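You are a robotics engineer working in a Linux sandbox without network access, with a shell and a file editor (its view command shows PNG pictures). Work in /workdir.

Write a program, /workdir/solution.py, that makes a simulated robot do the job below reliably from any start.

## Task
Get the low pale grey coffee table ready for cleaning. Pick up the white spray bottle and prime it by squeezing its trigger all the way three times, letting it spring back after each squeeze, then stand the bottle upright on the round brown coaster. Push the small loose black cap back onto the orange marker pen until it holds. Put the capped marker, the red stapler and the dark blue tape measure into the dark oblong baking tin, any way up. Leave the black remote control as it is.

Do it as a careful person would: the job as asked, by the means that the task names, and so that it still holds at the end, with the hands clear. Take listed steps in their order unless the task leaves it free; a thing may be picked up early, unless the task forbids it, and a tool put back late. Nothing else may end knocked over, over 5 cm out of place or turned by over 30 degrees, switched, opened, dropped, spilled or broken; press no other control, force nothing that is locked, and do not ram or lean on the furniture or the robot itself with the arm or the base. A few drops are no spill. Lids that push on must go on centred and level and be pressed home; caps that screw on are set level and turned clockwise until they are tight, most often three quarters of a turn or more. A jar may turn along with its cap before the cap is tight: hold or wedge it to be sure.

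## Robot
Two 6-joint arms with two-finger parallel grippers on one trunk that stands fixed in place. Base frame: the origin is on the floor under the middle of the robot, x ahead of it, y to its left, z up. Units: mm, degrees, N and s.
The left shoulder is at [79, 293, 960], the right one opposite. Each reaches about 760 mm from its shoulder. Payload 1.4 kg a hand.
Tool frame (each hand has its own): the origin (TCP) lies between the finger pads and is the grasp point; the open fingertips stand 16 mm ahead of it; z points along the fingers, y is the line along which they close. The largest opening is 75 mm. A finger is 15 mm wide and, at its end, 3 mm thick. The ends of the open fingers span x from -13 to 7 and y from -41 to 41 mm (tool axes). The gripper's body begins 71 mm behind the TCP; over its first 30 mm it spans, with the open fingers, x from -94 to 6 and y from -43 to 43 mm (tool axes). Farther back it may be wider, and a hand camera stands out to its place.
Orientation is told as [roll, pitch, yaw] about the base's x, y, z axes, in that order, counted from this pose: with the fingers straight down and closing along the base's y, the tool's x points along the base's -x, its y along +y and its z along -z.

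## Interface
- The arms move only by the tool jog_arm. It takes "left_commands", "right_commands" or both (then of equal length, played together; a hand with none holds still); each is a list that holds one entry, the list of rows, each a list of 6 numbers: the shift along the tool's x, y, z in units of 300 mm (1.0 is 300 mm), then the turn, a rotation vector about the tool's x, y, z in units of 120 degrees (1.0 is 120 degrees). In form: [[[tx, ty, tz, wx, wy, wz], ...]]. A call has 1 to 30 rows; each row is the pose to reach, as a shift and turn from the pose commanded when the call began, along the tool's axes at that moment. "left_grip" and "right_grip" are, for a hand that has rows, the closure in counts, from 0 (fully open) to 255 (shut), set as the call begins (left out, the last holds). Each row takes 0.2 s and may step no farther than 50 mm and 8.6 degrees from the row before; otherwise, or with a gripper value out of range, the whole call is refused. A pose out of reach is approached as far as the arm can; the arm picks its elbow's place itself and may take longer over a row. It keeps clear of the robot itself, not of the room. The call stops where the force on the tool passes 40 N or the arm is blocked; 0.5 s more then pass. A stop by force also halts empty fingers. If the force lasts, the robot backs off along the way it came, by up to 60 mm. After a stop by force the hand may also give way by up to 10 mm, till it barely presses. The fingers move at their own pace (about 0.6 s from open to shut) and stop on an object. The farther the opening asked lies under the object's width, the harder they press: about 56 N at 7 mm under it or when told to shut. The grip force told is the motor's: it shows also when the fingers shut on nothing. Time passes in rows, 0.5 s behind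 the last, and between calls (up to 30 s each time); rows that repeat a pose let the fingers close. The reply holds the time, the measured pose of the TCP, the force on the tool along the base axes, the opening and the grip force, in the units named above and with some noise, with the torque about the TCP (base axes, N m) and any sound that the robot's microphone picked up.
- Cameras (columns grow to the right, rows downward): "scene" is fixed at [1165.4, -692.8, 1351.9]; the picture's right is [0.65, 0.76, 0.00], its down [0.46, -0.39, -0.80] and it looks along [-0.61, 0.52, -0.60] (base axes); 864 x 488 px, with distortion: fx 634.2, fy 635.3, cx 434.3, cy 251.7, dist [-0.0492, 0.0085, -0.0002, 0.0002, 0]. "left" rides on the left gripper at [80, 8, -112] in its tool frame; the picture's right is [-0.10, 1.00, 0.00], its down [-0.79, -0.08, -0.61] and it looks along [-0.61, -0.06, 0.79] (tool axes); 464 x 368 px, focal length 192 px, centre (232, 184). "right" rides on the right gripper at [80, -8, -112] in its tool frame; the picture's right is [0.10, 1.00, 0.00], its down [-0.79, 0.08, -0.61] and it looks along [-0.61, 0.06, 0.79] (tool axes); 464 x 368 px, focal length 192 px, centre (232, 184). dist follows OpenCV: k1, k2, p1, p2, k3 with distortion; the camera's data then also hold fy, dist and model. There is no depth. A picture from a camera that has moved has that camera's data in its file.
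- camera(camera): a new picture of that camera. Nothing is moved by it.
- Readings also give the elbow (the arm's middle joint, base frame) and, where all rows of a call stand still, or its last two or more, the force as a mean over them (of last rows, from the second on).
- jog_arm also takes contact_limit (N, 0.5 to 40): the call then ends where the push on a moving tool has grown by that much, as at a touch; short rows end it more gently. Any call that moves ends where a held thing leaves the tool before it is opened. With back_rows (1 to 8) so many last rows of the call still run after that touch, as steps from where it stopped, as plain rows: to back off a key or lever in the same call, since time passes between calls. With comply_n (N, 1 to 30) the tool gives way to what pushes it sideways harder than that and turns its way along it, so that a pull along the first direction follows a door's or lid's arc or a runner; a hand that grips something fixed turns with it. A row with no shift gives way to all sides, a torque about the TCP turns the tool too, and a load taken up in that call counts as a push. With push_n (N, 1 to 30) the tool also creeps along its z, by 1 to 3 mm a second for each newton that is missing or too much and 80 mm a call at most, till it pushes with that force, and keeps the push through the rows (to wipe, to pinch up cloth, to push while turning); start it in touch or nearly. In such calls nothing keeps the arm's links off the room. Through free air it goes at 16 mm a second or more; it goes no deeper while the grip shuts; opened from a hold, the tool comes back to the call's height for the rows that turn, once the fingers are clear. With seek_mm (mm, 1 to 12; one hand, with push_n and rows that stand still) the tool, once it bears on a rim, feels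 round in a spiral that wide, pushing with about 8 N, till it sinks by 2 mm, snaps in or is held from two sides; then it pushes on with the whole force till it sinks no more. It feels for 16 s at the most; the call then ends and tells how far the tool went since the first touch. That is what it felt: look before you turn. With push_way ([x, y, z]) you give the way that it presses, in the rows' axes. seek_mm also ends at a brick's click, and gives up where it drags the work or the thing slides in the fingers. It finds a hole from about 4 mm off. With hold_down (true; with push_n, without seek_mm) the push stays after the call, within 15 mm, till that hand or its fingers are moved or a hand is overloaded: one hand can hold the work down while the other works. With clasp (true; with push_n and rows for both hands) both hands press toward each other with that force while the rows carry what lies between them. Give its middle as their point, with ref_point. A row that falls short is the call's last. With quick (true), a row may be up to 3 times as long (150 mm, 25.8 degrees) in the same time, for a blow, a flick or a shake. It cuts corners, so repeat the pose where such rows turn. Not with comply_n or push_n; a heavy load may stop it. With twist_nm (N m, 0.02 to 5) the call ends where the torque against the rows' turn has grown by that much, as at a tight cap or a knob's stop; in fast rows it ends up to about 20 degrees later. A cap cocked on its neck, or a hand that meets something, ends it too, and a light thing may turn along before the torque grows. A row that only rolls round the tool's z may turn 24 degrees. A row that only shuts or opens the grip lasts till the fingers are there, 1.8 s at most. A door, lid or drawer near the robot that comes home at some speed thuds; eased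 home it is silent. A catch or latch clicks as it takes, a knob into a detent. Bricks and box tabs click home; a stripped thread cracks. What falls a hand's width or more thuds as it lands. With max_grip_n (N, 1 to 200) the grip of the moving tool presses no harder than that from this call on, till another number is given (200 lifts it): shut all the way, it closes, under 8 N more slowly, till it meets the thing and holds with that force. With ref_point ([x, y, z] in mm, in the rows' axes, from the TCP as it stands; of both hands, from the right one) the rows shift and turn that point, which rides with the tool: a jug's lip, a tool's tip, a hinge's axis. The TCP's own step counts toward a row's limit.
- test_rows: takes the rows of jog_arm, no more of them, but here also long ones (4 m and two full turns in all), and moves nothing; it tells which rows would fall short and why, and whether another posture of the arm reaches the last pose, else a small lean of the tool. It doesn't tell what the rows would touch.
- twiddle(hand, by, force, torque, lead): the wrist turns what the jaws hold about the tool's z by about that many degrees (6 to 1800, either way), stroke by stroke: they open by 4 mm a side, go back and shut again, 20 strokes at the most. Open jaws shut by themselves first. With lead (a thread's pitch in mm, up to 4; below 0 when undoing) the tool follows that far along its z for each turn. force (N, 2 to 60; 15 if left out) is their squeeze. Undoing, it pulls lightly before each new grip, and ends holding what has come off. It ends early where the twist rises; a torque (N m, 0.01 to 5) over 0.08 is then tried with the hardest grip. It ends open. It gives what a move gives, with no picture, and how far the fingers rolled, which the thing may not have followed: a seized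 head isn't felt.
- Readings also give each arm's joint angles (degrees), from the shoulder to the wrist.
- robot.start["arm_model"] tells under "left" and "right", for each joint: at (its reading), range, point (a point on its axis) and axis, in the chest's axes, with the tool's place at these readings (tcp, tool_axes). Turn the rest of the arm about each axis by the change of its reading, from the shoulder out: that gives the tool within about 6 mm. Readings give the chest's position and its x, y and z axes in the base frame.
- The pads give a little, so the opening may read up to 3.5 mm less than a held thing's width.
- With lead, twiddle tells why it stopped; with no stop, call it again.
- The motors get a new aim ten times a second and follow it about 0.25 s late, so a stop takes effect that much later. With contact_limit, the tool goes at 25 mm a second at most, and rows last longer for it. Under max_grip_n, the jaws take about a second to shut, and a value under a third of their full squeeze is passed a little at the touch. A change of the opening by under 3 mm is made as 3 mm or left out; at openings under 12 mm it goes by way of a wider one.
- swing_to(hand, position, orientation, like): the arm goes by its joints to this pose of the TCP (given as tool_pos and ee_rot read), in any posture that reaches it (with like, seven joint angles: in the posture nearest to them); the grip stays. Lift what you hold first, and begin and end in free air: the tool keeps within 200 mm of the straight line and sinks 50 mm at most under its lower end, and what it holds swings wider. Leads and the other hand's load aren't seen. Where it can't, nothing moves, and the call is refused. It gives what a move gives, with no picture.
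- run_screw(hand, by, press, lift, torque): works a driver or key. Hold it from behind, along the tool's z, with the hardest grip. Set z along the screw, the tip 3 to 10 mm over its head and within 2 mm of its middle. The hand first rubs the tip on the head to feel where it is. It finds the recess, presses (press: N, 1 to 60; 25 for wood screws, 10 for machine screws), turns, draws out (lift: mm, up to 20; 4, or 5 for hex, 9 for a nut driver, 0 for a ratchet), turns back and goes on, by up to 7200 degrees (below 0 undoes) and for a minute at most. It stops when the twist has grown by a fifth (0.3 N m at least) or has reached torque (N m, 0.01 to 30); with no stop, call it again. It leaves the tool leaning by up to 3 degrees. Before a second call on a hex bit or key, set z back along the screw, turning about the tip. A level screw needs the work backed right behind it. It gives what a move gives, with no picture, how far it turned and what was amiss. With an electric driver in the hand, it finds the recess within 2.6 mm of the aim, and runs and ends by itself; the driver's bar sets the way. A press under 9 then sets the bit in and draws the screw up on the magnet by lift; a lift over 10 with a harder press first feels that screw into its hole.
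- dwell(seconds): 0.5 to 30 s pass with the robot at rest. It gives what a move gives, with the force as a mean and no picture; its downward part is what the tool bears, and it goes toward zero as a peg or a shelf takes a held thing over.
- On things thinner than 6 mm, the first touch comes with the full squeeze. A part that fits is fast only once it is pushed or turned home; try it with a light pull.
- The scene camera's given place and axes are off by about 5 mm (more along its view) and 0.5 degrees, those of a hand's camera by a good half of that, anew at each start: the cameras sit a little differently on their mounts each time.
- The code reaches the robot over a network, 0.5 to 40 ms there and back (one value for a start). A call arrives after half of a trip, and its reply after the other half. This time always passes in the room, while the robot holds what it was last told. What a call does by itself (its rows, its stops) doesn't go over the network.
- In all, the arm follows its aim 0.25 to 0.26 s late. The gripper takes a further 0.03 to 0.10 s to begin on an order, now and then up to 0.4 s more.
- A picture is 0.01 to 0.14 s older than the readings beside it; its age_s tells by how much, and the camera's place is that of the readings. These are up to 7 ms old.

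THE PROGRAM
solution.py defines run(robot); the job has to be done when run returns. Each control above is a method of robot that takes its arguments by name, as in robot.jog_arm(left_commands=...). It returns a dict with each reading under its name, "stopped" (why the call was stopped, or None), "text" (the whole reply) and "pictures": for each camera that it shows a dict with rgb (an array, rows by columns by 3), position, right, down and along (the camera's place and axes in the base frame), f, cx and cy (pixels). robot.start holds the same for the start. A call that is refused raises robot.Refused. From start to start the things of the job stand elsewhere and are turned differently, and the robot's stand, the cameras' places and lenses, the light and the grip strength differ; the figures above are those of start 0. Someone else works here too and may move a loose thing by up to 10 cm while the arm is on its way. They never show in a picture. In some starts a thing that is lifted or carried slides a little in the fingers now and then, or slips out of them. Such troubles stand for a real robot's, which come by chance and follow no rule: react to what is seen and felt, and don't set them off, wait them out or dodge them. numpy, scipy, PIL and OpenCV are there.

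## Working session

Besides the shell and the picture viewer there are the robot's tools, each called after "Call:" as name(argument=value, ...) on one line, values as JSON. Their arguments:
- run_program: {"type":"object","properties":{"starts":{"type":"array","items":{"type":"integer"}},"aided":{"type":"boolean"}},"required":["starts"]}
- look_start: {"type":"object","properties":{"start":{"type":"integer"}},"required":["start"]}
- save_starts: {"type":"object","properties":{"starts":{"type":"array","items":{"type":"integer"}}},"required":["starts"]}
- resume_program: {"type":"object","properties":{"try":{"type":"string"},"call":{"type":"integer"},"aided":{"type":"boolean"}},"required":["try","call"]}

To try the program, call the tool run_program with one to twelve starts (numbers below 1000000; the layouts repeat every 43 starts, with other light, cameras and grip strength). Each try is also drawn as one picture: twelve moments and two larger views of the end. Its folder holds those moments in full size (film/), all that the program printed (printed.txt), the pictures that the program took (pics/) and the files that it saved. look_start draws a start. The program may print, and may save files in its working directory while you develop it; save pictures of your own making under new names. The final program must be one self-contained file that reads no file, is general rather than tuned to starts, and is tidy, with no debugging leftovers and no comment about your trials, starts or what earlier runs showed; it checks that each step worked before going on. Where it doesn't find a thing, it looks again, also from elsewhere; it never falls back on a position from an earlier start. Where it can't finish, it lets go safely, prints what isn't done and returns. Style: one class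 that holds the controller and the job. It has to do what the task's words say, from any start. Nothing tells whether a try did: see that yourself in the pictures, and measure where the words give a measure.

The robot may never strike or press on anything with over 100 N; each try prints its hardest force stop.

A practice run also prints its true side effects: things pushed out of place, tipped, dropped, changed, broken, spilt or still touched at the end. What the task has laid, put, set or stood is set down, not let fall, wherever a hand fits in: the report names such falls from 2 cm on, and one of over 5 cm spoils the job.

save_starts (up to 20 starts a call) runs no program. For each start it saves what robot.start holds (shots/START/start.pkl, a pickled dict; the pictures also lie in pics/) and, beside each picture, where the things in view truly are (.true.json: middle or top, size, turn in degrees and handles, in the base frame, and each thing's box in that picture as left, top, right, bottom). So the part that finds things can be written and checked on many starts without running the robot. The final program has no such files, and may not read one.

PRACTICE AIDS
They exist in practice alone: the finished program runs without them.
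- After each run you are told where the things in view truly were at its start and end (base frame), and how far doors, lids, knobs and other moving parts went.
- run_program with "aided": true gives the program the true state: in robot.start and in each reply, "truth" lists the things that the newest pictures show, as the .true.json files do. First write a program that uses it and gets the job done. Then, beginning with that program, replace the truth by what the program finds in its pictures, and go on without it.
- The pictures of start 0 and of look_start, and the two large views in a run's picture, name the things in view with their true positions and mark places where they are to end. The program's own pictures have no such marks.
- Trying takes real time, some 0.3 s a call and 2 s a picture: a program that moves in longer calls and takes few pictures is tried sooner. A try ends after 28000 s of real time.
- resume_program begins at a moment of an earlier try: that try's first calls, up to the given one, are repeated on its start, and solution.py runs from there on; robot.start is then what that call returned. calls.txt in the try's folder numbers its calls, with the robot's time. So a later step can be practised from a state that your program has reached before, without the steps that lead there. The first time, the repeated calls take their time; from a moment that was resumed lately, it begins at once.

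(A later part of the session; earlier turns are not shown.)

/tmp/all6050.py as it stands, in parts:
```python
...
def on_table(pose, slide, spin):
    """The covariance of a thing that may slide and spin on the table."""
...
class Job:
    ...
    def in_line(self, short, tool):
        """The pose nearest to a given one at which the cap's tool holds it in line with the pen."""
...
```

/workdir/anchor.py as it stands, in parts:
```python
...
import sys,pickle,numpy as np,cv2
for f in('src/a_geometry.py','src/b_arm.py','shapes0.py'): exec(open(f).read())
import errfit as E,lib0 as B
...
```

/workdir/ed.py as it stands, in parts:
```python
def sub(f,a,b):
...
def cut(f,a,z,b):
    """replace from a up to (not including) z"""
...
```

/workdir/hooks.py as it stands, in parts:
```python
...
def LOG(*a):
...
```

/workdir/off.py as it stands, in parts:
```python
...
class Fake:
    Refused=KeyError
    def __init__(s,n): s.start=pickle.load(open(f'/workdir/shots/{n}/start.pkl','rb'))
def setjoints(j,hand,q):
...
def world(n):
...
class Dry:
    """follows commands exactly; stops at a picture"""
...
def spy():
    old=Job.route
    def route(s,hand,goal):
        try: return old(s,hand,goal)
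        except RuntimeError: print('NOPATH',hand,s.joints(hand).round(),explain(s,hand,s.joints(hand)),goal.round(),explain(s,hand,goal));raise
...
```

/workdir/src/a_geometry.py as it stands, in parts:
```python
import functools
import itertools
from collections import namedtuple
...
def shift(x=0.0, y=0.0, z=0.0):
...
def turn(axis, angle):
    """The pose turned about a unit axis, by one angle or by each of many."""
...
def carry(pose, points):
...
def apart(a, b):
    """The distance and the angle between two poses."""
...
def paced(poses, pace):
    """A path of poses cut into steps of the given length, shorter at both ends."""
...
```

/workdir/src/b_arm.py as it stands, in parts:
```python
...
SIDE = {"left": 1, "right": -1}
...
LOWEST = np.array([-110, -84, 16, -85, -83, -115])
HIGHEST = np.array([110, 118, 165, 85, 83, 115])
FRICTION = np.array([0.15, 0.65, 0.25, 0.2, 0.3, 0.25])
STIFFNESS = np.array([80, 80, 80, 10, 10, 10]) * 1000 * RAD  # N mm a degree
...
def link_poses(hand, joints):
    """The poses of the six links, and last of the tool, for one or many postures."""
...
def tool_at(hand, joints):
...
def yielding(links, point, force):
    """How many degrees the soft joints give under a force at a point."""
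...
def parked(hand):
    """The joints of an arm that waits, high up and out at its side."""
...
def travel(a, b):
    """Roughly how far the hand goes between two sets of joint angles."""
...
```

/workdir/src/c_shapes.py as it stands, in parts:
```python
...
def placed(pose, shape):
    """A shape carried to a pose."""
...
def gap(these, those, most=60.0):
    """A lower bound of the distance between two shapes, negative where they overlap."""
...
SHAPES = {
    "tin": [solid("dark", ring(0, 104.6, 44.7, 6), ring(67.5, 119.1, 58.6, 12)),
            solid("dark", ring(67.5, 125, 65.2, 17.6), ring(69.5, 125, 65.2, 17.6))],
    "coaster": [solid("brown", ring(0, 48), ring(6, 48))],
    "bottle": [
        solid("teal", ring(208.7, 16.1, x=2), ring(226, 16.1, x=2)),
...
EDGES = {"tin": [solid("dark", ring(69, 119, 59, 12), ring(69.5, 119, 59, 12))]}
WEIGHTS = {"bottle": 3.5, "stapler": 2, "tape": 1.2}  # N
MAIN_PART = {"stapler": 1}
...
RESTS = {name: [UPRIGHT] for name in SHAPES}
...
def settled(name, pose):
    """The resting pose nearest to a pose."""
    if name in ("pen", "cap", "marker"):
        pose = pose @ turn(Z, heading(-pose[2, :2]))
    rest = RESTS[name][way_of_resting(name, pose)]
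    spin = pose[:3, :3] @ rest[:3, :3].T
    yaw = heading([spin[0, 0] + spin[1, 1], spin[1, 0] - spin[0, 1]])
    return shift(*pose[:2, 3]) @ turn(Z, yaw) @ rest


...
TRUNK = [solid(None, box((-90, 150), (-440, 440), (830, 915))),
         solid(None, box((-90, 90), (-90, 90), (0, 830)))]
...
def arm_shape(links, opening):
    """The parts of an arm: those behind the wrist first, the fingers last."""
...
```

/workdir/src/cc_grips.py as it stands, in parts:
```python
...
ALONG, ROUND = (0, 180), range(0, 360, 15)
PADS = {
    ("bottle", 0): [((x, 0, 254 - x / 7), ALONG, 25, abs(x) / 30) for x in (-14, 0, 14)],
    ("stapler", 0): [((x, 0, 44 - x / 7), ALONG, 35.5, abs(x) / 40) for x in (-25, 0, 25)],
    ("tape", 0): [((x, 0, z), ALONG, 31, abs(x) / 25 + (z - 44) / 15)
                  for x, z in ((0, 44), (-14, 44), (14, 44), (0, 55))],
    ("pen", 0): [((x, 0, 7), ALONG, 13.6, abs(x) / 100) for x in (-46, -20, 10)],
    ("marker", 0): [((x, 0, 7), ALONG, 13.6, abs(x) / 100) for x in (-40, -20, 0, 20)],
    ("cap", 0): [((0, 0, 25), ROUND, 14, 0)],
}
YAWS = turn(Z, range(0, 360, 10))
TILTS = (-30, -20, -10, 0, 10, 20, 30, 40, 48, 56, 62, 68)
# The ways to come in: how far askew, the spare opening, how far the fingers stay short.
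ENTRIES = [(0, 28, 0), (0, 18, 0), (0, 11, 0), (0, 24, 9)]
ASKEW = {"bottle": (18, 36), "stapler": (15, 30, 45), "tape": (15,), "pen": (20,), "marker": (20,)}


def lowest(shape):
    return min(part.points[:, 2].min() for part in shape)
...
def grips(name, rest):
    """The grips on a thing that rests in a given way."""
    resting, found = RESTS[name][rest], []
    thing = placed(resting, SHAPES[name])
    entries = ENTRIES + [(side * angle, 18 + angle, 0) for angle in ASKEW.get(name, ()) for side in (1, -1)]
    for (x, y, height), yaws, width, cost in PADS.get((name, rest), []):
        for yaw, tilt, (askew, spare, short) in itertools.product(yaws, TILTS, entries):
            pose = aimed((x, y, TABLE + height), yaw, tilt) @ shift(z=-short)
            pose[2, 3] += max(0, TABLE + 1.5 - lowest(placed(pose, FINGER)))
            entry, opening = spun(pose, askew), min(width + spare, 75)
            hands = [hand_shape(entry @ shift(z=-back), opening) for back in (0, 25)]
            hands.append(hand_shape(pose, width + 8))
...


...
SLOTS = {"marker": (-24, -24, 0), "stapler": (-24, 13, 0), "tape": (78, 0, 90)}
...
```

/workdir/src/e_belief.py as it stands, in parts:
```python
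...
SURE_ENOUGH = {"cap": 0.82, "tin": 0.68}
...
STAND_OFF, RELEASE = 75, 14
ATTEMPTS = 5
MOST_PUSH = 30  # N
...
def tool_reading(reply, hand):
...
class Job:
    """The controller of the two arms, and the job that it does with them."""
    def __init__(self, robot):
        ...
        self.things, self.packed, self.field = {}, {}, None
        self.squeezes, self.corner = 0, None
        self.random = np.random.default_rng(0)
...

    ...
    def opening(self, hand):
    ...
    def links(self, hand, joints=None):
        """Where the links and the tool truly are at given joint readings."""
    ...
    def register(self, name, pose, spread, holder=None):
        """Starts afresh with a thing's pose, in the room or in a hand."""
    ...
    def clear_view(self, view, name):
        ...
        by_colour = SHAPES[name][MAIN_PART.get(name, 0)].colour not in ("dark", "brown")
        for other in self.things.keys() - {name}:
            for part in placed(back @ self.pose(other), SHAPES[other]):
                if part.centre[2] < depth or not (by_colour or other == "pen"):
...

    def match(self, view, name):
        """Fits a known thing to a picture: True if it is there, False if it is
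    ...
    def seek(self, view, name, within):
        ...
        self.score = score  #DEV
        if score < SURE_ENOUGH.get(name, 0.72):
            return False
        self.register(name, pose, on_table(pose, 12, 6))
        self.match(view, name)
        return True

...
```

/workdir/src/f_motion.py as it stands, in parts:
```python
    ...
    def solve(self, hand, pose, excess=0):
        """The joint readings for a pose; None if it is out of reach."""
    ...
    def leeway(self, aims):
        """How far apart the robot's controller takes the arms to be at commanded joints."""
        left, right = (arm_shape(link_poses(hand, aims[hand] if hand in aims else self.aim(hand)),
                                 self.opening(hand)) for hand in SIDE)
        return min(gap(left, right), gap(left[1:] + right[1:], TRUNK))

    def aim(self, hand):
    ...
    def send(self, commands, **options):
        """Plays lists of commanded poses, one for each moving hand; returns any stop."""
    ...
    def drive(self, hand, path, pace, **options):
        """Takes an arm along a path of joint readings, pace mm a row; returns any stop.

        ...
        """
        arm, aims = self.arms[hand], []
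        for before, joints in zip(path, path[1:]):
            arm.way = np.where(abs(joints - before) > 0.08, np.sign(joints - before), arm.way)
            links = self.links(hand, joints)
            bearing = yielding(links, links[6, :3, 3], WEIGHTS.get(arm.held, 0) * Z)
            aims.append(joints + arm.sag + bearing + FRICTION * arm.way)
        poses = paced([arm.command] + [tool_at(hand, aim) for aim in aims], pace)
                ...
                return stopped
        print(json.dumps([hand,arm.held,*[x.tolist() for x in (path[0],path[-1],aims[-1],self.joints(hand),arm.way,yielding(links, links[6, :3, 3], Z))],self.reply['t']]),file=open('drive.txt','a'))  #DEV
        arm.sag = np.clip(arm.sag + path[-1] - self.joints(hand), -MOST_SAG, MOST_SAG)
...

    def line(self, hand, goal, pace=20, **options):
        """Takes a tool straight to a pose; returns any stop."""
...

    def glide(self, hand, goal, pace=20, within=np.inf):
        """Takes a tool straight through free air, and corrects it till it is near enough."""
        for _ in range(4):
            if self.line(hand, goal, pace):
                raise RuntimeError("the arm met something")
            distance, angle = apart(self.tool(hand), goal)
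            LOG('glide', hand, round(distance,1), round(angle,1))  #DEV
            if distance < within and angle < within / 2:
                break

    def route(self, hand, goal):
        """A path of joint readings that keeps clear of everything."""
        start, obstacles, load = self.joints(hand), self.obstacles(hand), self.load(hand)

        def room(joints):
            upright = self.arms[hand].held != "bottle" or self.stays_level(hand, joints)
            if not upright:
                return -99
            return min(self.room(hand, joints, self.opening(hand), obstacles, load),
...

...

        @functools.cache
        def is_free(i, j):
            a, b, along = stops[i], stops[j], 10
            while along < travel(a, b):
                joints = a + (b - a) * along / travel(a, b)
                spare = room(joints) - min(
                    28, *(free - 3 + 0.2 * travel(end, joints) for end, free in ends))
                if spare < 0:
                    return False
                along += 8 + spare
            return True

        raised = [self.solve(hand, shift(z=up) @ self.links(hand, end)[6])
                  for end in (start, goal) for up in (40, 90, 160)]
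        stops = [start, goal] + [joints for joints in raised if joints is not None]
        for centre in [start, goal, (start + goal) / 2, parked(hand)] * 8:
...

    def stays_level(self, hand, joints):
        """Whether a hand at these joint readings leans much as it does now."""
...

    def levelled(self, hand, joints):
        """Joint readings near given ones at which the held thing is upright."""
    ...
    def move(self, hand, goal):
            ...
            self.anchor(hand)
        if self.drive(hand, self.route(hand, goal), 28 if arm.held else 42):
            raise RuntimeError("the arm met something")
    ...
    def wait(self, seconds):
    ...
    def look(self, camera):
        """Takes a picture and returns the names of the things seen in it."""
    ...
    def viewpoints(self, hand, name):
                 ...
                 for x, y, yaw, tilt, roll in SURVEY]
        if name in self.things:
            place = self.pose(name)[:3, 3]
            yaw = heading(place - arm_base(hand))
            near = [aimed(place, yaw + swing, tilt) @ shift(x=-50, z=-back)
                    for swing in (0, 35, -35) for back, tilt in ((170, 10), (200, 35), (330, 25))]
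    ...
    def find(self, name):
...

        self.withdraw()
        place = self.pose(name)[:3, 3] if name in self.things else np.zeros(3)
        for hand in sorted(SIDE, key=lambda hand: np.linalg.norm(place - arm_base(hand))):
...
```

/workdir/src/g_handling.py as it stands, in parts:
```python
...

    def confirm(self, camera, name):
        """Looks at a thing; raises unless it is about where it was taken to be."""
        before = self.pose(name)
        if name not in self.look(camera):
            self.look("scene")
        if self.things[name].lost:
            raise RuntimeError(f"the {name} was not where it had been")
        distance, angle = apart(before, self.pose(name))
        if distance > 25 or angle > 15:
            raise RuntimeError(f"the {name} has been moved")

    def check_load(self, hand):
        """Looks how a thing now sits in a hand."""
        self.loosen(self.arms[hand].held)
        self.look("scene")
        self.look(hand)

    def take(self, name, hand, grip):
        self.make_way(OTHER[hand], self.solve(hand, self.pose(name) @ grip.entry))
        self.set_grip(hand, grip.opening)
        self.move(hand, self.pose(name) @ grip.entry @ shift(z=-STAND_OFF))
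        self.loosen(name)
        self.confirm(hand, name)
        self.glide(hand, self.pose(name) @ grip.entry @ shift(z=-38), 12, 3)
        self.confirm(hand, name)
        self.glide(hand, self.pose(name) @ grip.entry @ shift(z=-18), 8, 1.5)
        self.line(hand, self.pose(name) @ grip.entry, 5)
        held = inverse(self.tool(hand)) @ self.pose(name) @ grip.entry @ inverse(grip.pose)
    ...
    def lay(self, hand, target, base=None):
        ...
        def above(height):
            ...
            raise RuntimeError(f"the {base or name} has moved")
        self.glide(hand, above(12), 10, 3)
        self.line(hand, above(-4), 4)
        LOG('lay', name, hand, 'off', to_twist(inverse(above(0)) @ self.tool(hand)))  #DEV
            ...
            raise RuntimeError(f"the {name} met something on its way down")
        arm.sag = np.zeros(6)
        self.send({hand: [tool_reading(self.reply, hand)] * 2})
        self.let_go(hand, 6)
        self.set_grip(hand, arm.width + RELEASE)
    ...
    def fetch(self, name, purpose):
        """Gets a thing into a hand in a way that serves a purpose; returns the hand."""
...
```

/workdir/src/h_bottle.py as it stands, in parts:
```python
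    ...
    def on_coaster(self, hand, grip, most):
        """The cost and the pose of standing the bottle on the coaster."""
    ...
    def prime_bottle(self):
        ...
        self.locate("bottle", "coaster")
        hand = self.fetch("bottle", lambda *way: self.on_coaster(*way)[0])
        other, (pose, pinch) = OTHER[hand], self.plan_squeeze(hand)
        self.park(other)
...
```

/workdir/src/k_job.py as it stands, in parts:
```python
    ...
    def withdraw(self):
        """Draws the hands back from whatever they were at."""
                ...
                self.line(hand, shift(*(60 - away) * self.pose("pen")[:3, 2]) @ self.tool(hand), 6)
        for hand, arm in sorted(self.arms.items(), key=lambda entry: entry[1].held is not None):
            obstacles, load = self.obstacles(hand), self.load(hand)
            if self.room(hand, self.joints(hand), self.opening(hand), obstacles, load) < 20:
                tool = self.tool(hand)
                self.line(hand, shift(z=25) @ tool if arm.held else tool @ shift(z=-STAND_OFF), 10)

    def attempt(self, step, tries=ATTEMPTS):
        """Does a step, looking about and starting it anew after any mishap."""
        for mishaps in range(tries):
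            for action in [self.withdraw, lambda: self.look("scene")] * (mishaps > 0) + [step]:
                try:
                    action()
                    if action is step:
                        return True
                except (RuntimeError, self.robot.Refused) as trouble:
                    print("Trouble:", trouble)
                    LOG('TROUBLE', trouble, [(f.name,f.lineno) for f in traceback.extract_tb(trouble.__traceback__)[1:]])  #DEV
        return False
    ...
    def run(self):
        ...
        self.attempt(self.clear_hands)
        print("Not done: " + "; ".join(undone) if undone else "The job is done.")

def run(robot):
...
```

```bash
cd /workdir && cat > /tmp/e5.py <<'EOF'
import sys; sys.path.insert(0,'/workdir')
from ed import *
sub('b_arm.py','[0.15, 0.65, 0.25, 0.2, 0.3, 0.25]','[0.15, 0.75, 0.28, 0.2, 0.28, 0.22]')
sub('c_shapes.py','''WEIGHTS = {"bottle": 3.5, "stapler": 2, "tape": 1.2}  # N''','''WEIGHTS = {"bottle": 8, "stapler": 2.4, "tape": 2.2}  # N
SYMMETRY = {"tin": 180, "remote": 180, "coaster": 5}''')
sub('c_shapes.py','''    if name in ("pen", "cap", "marker"):''','''    if name in ("pen", "cap", "marker") and abs(pose[2, 2]) < 0.7:''')
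sub('c_shapes.py','''    if name in ("pen", "cap", "marker") and''','''    if name == "cap" and pose[2, 2] < -0.7:
        pose = pose @ turn(X, 180)
    if name in ("pen", "cap", "marker") and''')
cut('cc_grips.py','PADS = {','YAWS =','''PADS = {
    ("bottle", 0): [((x, 0, 254 - x / 7), ALONG, 25, abs(x) / 30) for x in (-14, 0, 14)]
    + [((2, 0, 190), ROUND[::2], 26, 2)],
    ("stapler", 0): [((x, 0, 44 - x / 7), ALONG, 35.5, abs(x) / 40) for x in (-25, 0, 25)],
    ("tape", 0): [((x, 0, z), ALONG, 31, abs(x) / 25 + (z - 44) / 15)
                  for x, z in ((0, 44), (-14, 44), (14, 44), (0, 55))],
    ("pen", 0): [((x, 0, 7), ALONG, 13.6, abs(x) / 100) for x in (-46, -35, -10, 20)],
    ("marker", 0): [((x, 0, 7), ALONG, 13.6, abs(x) / 100) for x in (-40, -20, 0, 20)],
    ("cap", 0): [((0, 0, 25), ROUND, 14, 0)],
    ("cap", 1): [((0, 0, 7), ALONG, 14, 0)],
}
# A stapler on its side is taken at the hinge, where the fingers can't work it.
for _rest, _side in ((1, -1), (2, 1)):
    PADS["bottle", _rest] = [((2, 190 * _side, 29), (90, 270), 26, 0)]
    PADS["stapler", _rest] = [((57, 22 * _side, 20), ALONG, 44, 0)]
    PADS["tape", _rest] = [((0, 33.6 * _side, height), ALONG, 66.5, 0) for height in (20, 28)]
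''')
sub('cc_grips.py','"bottle": (18, 36)','"bottle": (18,)')
sub('cc_grips.py','''    entries = ENTRIES + [(side * angle, 18 + angle, 0) for angle in ASKEW.get(name, ()) for side in (1, -1)]
''','''    entries = ENTRIES + [(side * angle, 18 + angle, 0) for angle in ASKEW.get(name, ())
                         for side in (1, -1) if rest == 0]
''')
sub('e_belief.py','ATTEMPTS = 5','ATTEMPTS = 8')
sub('e_belief.py','''        for other in self.things.keys() - {name}:
            for part in placed(back @ self.pose(other), SHAPES[other]):''','''        poses = {other: self.pose(other) for other in self.things if other != name}
        poses.update({other: self.pose("tin") @ pose for other, pose in self.packed.items()})
        for other, pose in poses.items():
            for part in placed(back @ pose, SHAPES[other]):''')
cut('e_belief.py','''        if score < SURE_ENOUGH''','''        self.match(view, name)
        return True''','''        if known and score > 0.5:
            pose = min(pose @ turn(Z, range(0, 360, SYMMETRY.get(name, 360))),
                       key=lambda twin: apart(twin, known.pose)[1])
            known.lost = known.lost and (known.doubtful or np.max(apart(pose, known.pose)) > 14)
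        if score < SURE_ENOUGH.get(name, 0.72):
            return False
        self.register(name, pose, on_table(pose, 12, 6))
''')
sub('e_belief.py','known.lost and (known.doubtful or np.max(apart(pose, known.pose)) > 14)','known.lost and np.max(apart(pose, known.pose)) > 12')
sub('f_motion.py','''            bearing = yielding(links, links[6, :3, 3], WEIGHTS.get(arm.held, 0) * Z)
''','''            weight = WEIGHTS.get(arm.held, 0) * Z
            bearing = yielding(links, carry(links[6], middle), weight)
''')
sub('f_motion.py','''        arm, aims = self.arms[hand], []
''','''        arm, aims = self.arms[hand], []
        middle = carry(self.things[arm.held].pose, 80 * Z * (arm.held == "bottle")) if arm.held else 0 * Z
''')
sub('f_motion.py','yielding(links, links[6, :3, 3], Z)','yielding(links, carry(links[6], middle), Z)')
cut('f_motion.py','    def glide(self','    def route(self','''    def glide(self, hand, goal, pace=20, within=np.inf):
        """Takes a tool straight through free air, and corrects it till it is near enough."""
        for _ in range(4):
            stopped = self.line(hand, goal, pace)
            distance, angle = apart(self.tool(hand), goal)
            LOG('glide', hand, round(distance,1), round(angle,1))  #DEV
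            if stopped or (distance < within and angle < within / 2):
                break
        if stopped or distance > within + 4 + WEIGHTS.get(self.arms[hand].held, 0):
            raise RuntimeError("the arm met something")

    def relax(self, hand):
        """Commands an arm to where it is, so that it neither bears nor presses."""
        arm = self.arms[hand]
        arm.sag = arm.way = np.zeros(6)
        self.send({hand: paced([arm.command, tool_at(hand, self.joints(hand))], 15)[-30:]})

''')
cut('f_motion.py','    def route(self','    def stays_level','''    def route(self, hand, goal, margin):
        """A path of joint readings that keeps a margin from everything, or None.

        Near its ends the path may be as close to things as the ends are.
        """
        start, obstacles, load = self.joints(hand), self.obstacles(hand), self.load(hand)
        level = self.arms[hand].held == "bottle" and all(
            (self.links(hand, joints)[6] @ self.things["bottle"].pose)[2, 2] > 0.95 for joints in (start, goal))

        def room(joints):
            if level and not self.stays_level(hand, joints):
                return -99
            return min(self.room(hand, joints, self.opening(hand), obstacles, load),
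                       self.leeway({hand: joints}) + 15)

        ends = [(joints, room(joints)) for joints in (start, goal)]

        def spare(joints):
            return room(joints) - min(
                margin, *(free - 4 + margin / 160 * travel(end, joints) for end, free in ends))

        @functools.cache
        def is_free(i, j):
            a, b, along = stops[i], stops[j], 10
            while along < travel(a, b):
                free = spare(a + (b - a) * along / travel(a, b))
                if free < 0:
                    return False
                along += 8 + free
            return True

        stops = [self.solve(hand, pose) for end in (start, goal) for way in (40, 90, 160)
                 for tool in [self.links(hand, end)[6]]
                 for pose in (shift(z=way) @ tool, tool @ shift(z=-way))]
        for centre in [start, goal, (start + goal) / 2, parked(hand)] * 9:
            stops.append(np.clip(centre + self.random.normal([0, -15, 5, 0, 0, 0], 18), LOWEST, HIGHEST))
        stops = [self.levelled(hand, stop) if level else stop for stop in stops if stop is not None]
        stops = [start, goal] + [stop for stop in stops if stop is not None and spare(stop) > 0]
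        queue, reached = [(0, (0,))], set()
        while queue:
            cost, way = heapq.heappop(queue)
            if way[-1] in reached or (way[1:] and not is_free(*way[-2:])):
                continue
            if way[-1] == 1:
                return [start] + [joints for i, j in zip(way, way[1:]) for joints in np.linspace(
                    stops[i], stops[j], int(travel(stops[i], stops[j]) / 15) + 2)[1:]]
            reached.add(way[-1])
            here = stops[way[-1]]
            for i, stop in enumerate(stops):
                detour = travel(here, stop) + travel(stop, goal) - travel(here, goal)
                heapq.heappush(queue, (cost + detour + 25 * (i != 1), (*way, i)))
        return None

''')
sub('a_geometry.py','import itertools','import heapq\nimport itertools')
sub('f_motion.py','''        if self.drive(hand, self.route(hand, goal), 28 if arm.held else 42):''','''        path = self.route(hand, goal, 28) or self.route(hand, goal, 20) or self.route(hand, goal, 10)
        if not path:
            raise RuntimeError("no free path")
        if self.drive(hand, path, 28 if arm.held else 42):''')
sub('f_motion.py','''        left, right = (arm_shape(link_poses(hand, aims[hand] if hand in aims else self.aim(hand)),
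                                 self.opening(hand)) for hand in SIDE)
        return min(gap(left, right), gap(left[1:] + right[1:], TRUNK))
''','''        shapes = {hand: arm_shape(link_poses(hand, aims[hand] if hand in aims else self.aim(hand)),
                                  self.opening(hand)) for hand in SIDE}
        return min(gap(*shapes.values()), *(gap(shapes[hand][1:], TRUNK) for hand in aims))
''')
sub('f_motion.py','''        self.withdraw()
        place = self''','''        if name in self.things:
            self.wait(1.5)
        self.withdraw()
        place = self''')
cut('g_handling.py','    def confirm(self','    def check_load','''    def confirm(self, camera, name):
        """Looks at a thing; raises unless it and its neighbours are about where they were."""
        before = {other: self.pose(other) for other, thing in self.things.items() if not thing.lost}
        if name not in self.look(camera) or any(self.things[other].lost for other in before):
            self.look("scene")
        if self.things[name].lost:
            raise RuntimeError(f"the {name} was not where it had been")
        for other, pose in before.items():
            distance, angle = apart(pose, self.pose(other))
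            near = apart(self.pose(name), self.pose(other))[0] < 250
            if (distance > 25 and near) or (other == name and angle > 15):
                self.wait(2.5)
                self.look(camera)
                raise RuntimeError(f"the {other} has been moved")

    def check_way(self, hand, pose, opening, *without):
        """Raises if something has got in the way of a tool at a pose."""
        joints = self.solve(hand, pose, 3)
        if joints is None or self.room(hand, joints, opening, self.obstacles(hand, *without),
                                       self.load(hand), 16) < -2.5:
            raise RuntimeError("the hand has no room")

''')
sub('g_handling.py','''        self.confirm(hand, name)
        self.glide(hand, self.pose(name) @ grip.entry @ shift(z=-38), 12, 3)
        self.confirm(hand, name)
        self.glide(hand, self.pose(name) @ grip.entry @ shift(z=-18), 8, 1.5)
''','''        for back, pace, within in ((38, 12, 3), (18, 8, 1.8)):
            self.confirm(hand, name)
            self.check_way(hand, self.pose(name) @ grip.entry, grip.opening, name)
            self.glide(hand, self.pose(name) @ grip.entry @ shift(z=-back), pace, within)
''')
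sub('g_handling.py','''        self.glide(hand, above(12), 10, 3)
''','''        self.check_way(hand, above(0), arm.width + RELEASE, "coaster" if base == "coaster" else name)
        self.glide(hand, above(12), 10, 3)
''')
sub('g_handling.py','''        arm.sag = np.zeros(6)
        self.send({hand: [tool_reading(self.reply, hand)] * 2})
''','''        self.relax(hand)
''')
sub('h_bottle.py','''        hand = self.fetch("bottle", lambda *way: self.on_coaster(*way)[0])
        other, (pose''','''        hand = self.fetch("bottle", lambda hand, grip, most: (
            self.on_coaster(hand, grip, most)[0] if grip.pose[2, 3] > 235 else np.inf))
        other, (pose''')
cut('k_job.py','        for hand, arm in sorted(','    def attempt','''        for hand, arm in sorted(self.arms.items(), key=lambda entry: entry[1].held is not None):
            tool, obstacles, load = self.tool(hand), self.obstacles(hand), self.load(hand)

            def room(pose):
                joints = self.solve(hand, pose, 3)
                return -np.inf if joints is None else min(
                    20, self.room(hand, joints, self.opening(hand), obstacles, load))

            goal = max([shift(z=way) @ tool if arm.held else tool @ shift(z=-way)
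                        for way in (0, 25, 50, 75, 100)], key=room)
            if apart(tool, goal)[0] > 1:
                arm.sag = np.zeros(6)
                self.line(hand, goal, 10)

''')
sub('k_job.py','''                    print("Trouble:", trouble)
''','''                    self.troubles.append(str(trouble))
''')
sub('k_job.py','''        print("Not done''','''        if self.troubles:
            print("Mishaps:", "; ".join(dict.fromkeys(self.troubles)))
        print("Not done''')
sub('e_belief.py','self.squeezes, self.corner = 0, None','self.squeezes, self.corner, self.troubles = 0, None, []')
# things that lie on their side go into the tin as they are
cut('cc_grips.py','@functools.cache\ndef berths',None,'''@functools.cache
def berths(name, corner):
    """The costs and poses of a thing in the tin's axes, for one mirror image of the slots."""
    x, y, yaw = SLOTS[name]
    found = []
    for rest, flip, lean, dip, nudge in itertools.product(
            RESTS[name], (0, 180), (0, 10, -10, 20, -20), (0, 7, -7), (0, 7, -7)):
        pose = turn(Z, yaw + flip) @ turn(X, lean) @ turn(Y, dip) @ rest
        points = np.vstack([part.points for part in placed(pose, SHAPES[name])])
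        low, high = points.min(axis=0), points.max(axis=0)
        place = np.multiply((x, y + nudge), corner) - (low + high)[:2] / 2
        found.append((abs(lean) / 15 + abs(dip) / 7 + abs(nudge) / 20, shift(*place, 2 - low[2]) @ pose))
    return tuple(map(np.array, zip(*found)))

''')
EOF
python /tmp/e5.py && sed -i 's/def route(s,hand,goal):/def route(s,hand,goal,m):/; s/        try: return old(s,hand,goal)/        r=old(s,hand,goal,m)/; s/        except RuntimeError: print(.NOPATH.,hand,\(.*\);raise/        if not r and m<15: LOG("NOPATH",hand,\1\n        return r/' off.py && tail -8 off.py && cat > t_job.py <<'EOF'
from off import *
import sys,multiprocessing,io,contextlib
spy();G=Job.route.__closure__[0].cell_contents.__globals__
def one(a):
    n,seed=a;L=[];G['LOG']=globals()['LOG']=lambda *a:L.append(a);sys.modules['off'].LOG=G['LOG'];G['CHECK']=lambda *a:0;G['traceback']=__import__('traceback')
    j=world(n);r=np.random.default_rng(seed*100+n)
    j.error[j.slot['trunk']]=r.normal(0,[.3,.8,1.5,8,8,5])
    for h in SIDE: j.error[j.slot[h,'offset']]=r.normal(0,1.8,6);j.arms[h].command=tool_at(h,parked(h));j.arms[h].adrift=False
    j.robot=d=Dry(j);d.w=50;j.reply=dict(j.reply,text='',stopped=None)
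    j.look=lambda c:set(j.things);j.survey=lambda:0
    take,sg=j.take,j.set_grip
    def take2(name,hand,grip): d.w=grip.width;take(name,hand,grip);d.w=50
    def sg2(hand,o): sg(hand,o if o else d.w)
    j.take,j.set_grip=take2,sg2
    def ph(a,b): j.line(b,j.in_line(0,j.tool(b)));return True
    j.press_home=ph
    if PRE: PRE(j,r)
    t=time.time()
    with contextlib.redirect_stdout(io.StringIO()) as o: j.run()
    tk=' '.join(l[1][:3]+l[2][0].upper() for l in L if l[0]=='take');tr=list(dict.fromkeys(str(l[1])+'@'+'>'.join(f for f,_ in l[2][-4:]) for l in L if l[0]=='TROUBLE'))
    np_=[l for l in L if l[0]=='NOPATH'][:1]
    return f"{n:2d} {time.time()-t:3.0f}s {tk} {'' if 'is done' in o.getvalue() else o.getvalue().splitlines()[-1][:90]} {tr[:3] or ''} {np_ or ''}"
PRE=None
if __name__=='__main__':
    os.chdir('/tmp');seed=int(sys.argv[1]);ns=list(map(int,sys.argv[2:])) or range(30)
    with multiprocessing.Pool(2) as p:
        for s in p.imap(one,[(n,seed) for n in ns]): print(s,flush=True)
EOF
OMP_NUM_THREADS=1 OPENBLAS_NUM_THREADS=1 timeout 560 python t_job.py 0 2>&1 | cut -c1-420
```

```text
    return {k:round(gap(arm,p)) for k,p in o.items() if gap(arm,p)<60},'low',round(lowest(arm)-TABLE),'leeway',round(j.leeway({hand:q}))
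def spy():
    old=Job.route
    def route(s,hand,goal,m):
        r=old(s,hand,goal,m)
        if not r and m<15: LOG("NOPATH",hand,s.joints(hand).round(),explain(s,hand,s.joints(hand)),goal.round(),explain(s,hand,goal))
        return r
    Job.route=route
 0  34s botL penR capL staR tapL Not done: cap the pen; put the marker in the tin ['a pose is out of reach@prime_bottle>glide>line', 'no place to cap the pen@cap_pen>line_up>plan_mating', 'the pen has no cap on@<lambda>>stow'] 
 1  14s botL penR capL marR staR tapL  ['a pose is out of reach@prime_bottle>move'] 
 2   9s botL penR capL marL staL tapL   
 3   3s botL tapR Not done: cap the pen; put the marker in the tin; put the stapler in the tin ['no way to get hold of the cap@cap_pen>fetch_pen_and_cap>ready', 'the pen has no cap on@<lambda>>stow', 'no way to get hold of the stapler@<lambda>>stow>fetch>ready'] 
 4   9s penR capL marL staR tapL Not done: prime the bottle; stand the bottle on the coaster ['no way to get hold of the bottle@prime_bottle>fetch>ready', 'no way to get hold of the bottle@stand_bottle>fetch>ready'] 
 5  10s botR penR penL capR staR tapL   
 6  12s botL penR capL marL staL tapL   
 7  10s botL penR capL marL staR tapL   
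 8   7s botL penR capL staR tapL   
 9  15s botL botL penL capR staR tapL Not done: prime the bottle ['no place to work the trigger@prime_bottle>plan_squeeze'] 
10  11s botL penR capL marL staR tapL   
11   8s botR penR capL staR tapL   
12  15s botL botL penR capL staR tapL Not done: prime the bottle ['no place to work the trigger@prime_bottle>plan_squeeze'] 
13   7s botR staL staR tapR Not done: cap the pen; put the marker in the tin ['no way to get hold of the cap@cap_pen>fetch_pen_and_cap>ready', 'the pen has no cap on@<lambda>>stow'] 
14   6s botR penR capL staR tapL   
15  12s botL penR capL marL staR tapL   
16   8s botL penR capL staR tapL   
17   7s botR penR capL staR tapL   
18  13s botL penR capL marL staR staL tapL   
19   7s botR penR capL staR tapL   
20  21s botR penR penR penR penR penR penR penR penR penR penR penR penR penR penR penR penR penR penR penR penR penR penR penR penR penR penR penR penR penR penR penR penR staR tapR Not done: cap the pen; put the marker in the tin ['no way to get hold of the pen@cap_pen>fetch_pen_and_cap>ready', 'the pen has no cap on@<lambda>>stow'] 
21  13s botL botL penR capL staR tapL Not done: prime the bottle ['no place to work the trigger@prime_bottle>plan_squeeze'] 
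22   8s botL penR capL marR staR tapL   
23  27s botL penR capL staR tapL Not done: cap the pen; put the marker in the tin ['a pose is out of reach@prime_bottle>move', 'no place to cap the pen@cap_pen>line_up>plan_mating', 'the pen has no cap on@<lambda>>stow'] 
24  12s botR penR penL capR marR staR tapL   
25   8s botR penR capL staR tapL   
26  13s botR penR penR penR penR penL capR marR staR tapR  ['no way to get hold of the pen@cap_pen>fetch_pen_and_cap>ready'] 
27   7s botL penR capL staR tapL  ['a pose is out of reach@prime_bottle>move'] 
28   9s botR penR penL capR marR staR tapR   
29   8s botL penR capL marL staR tapL   
```

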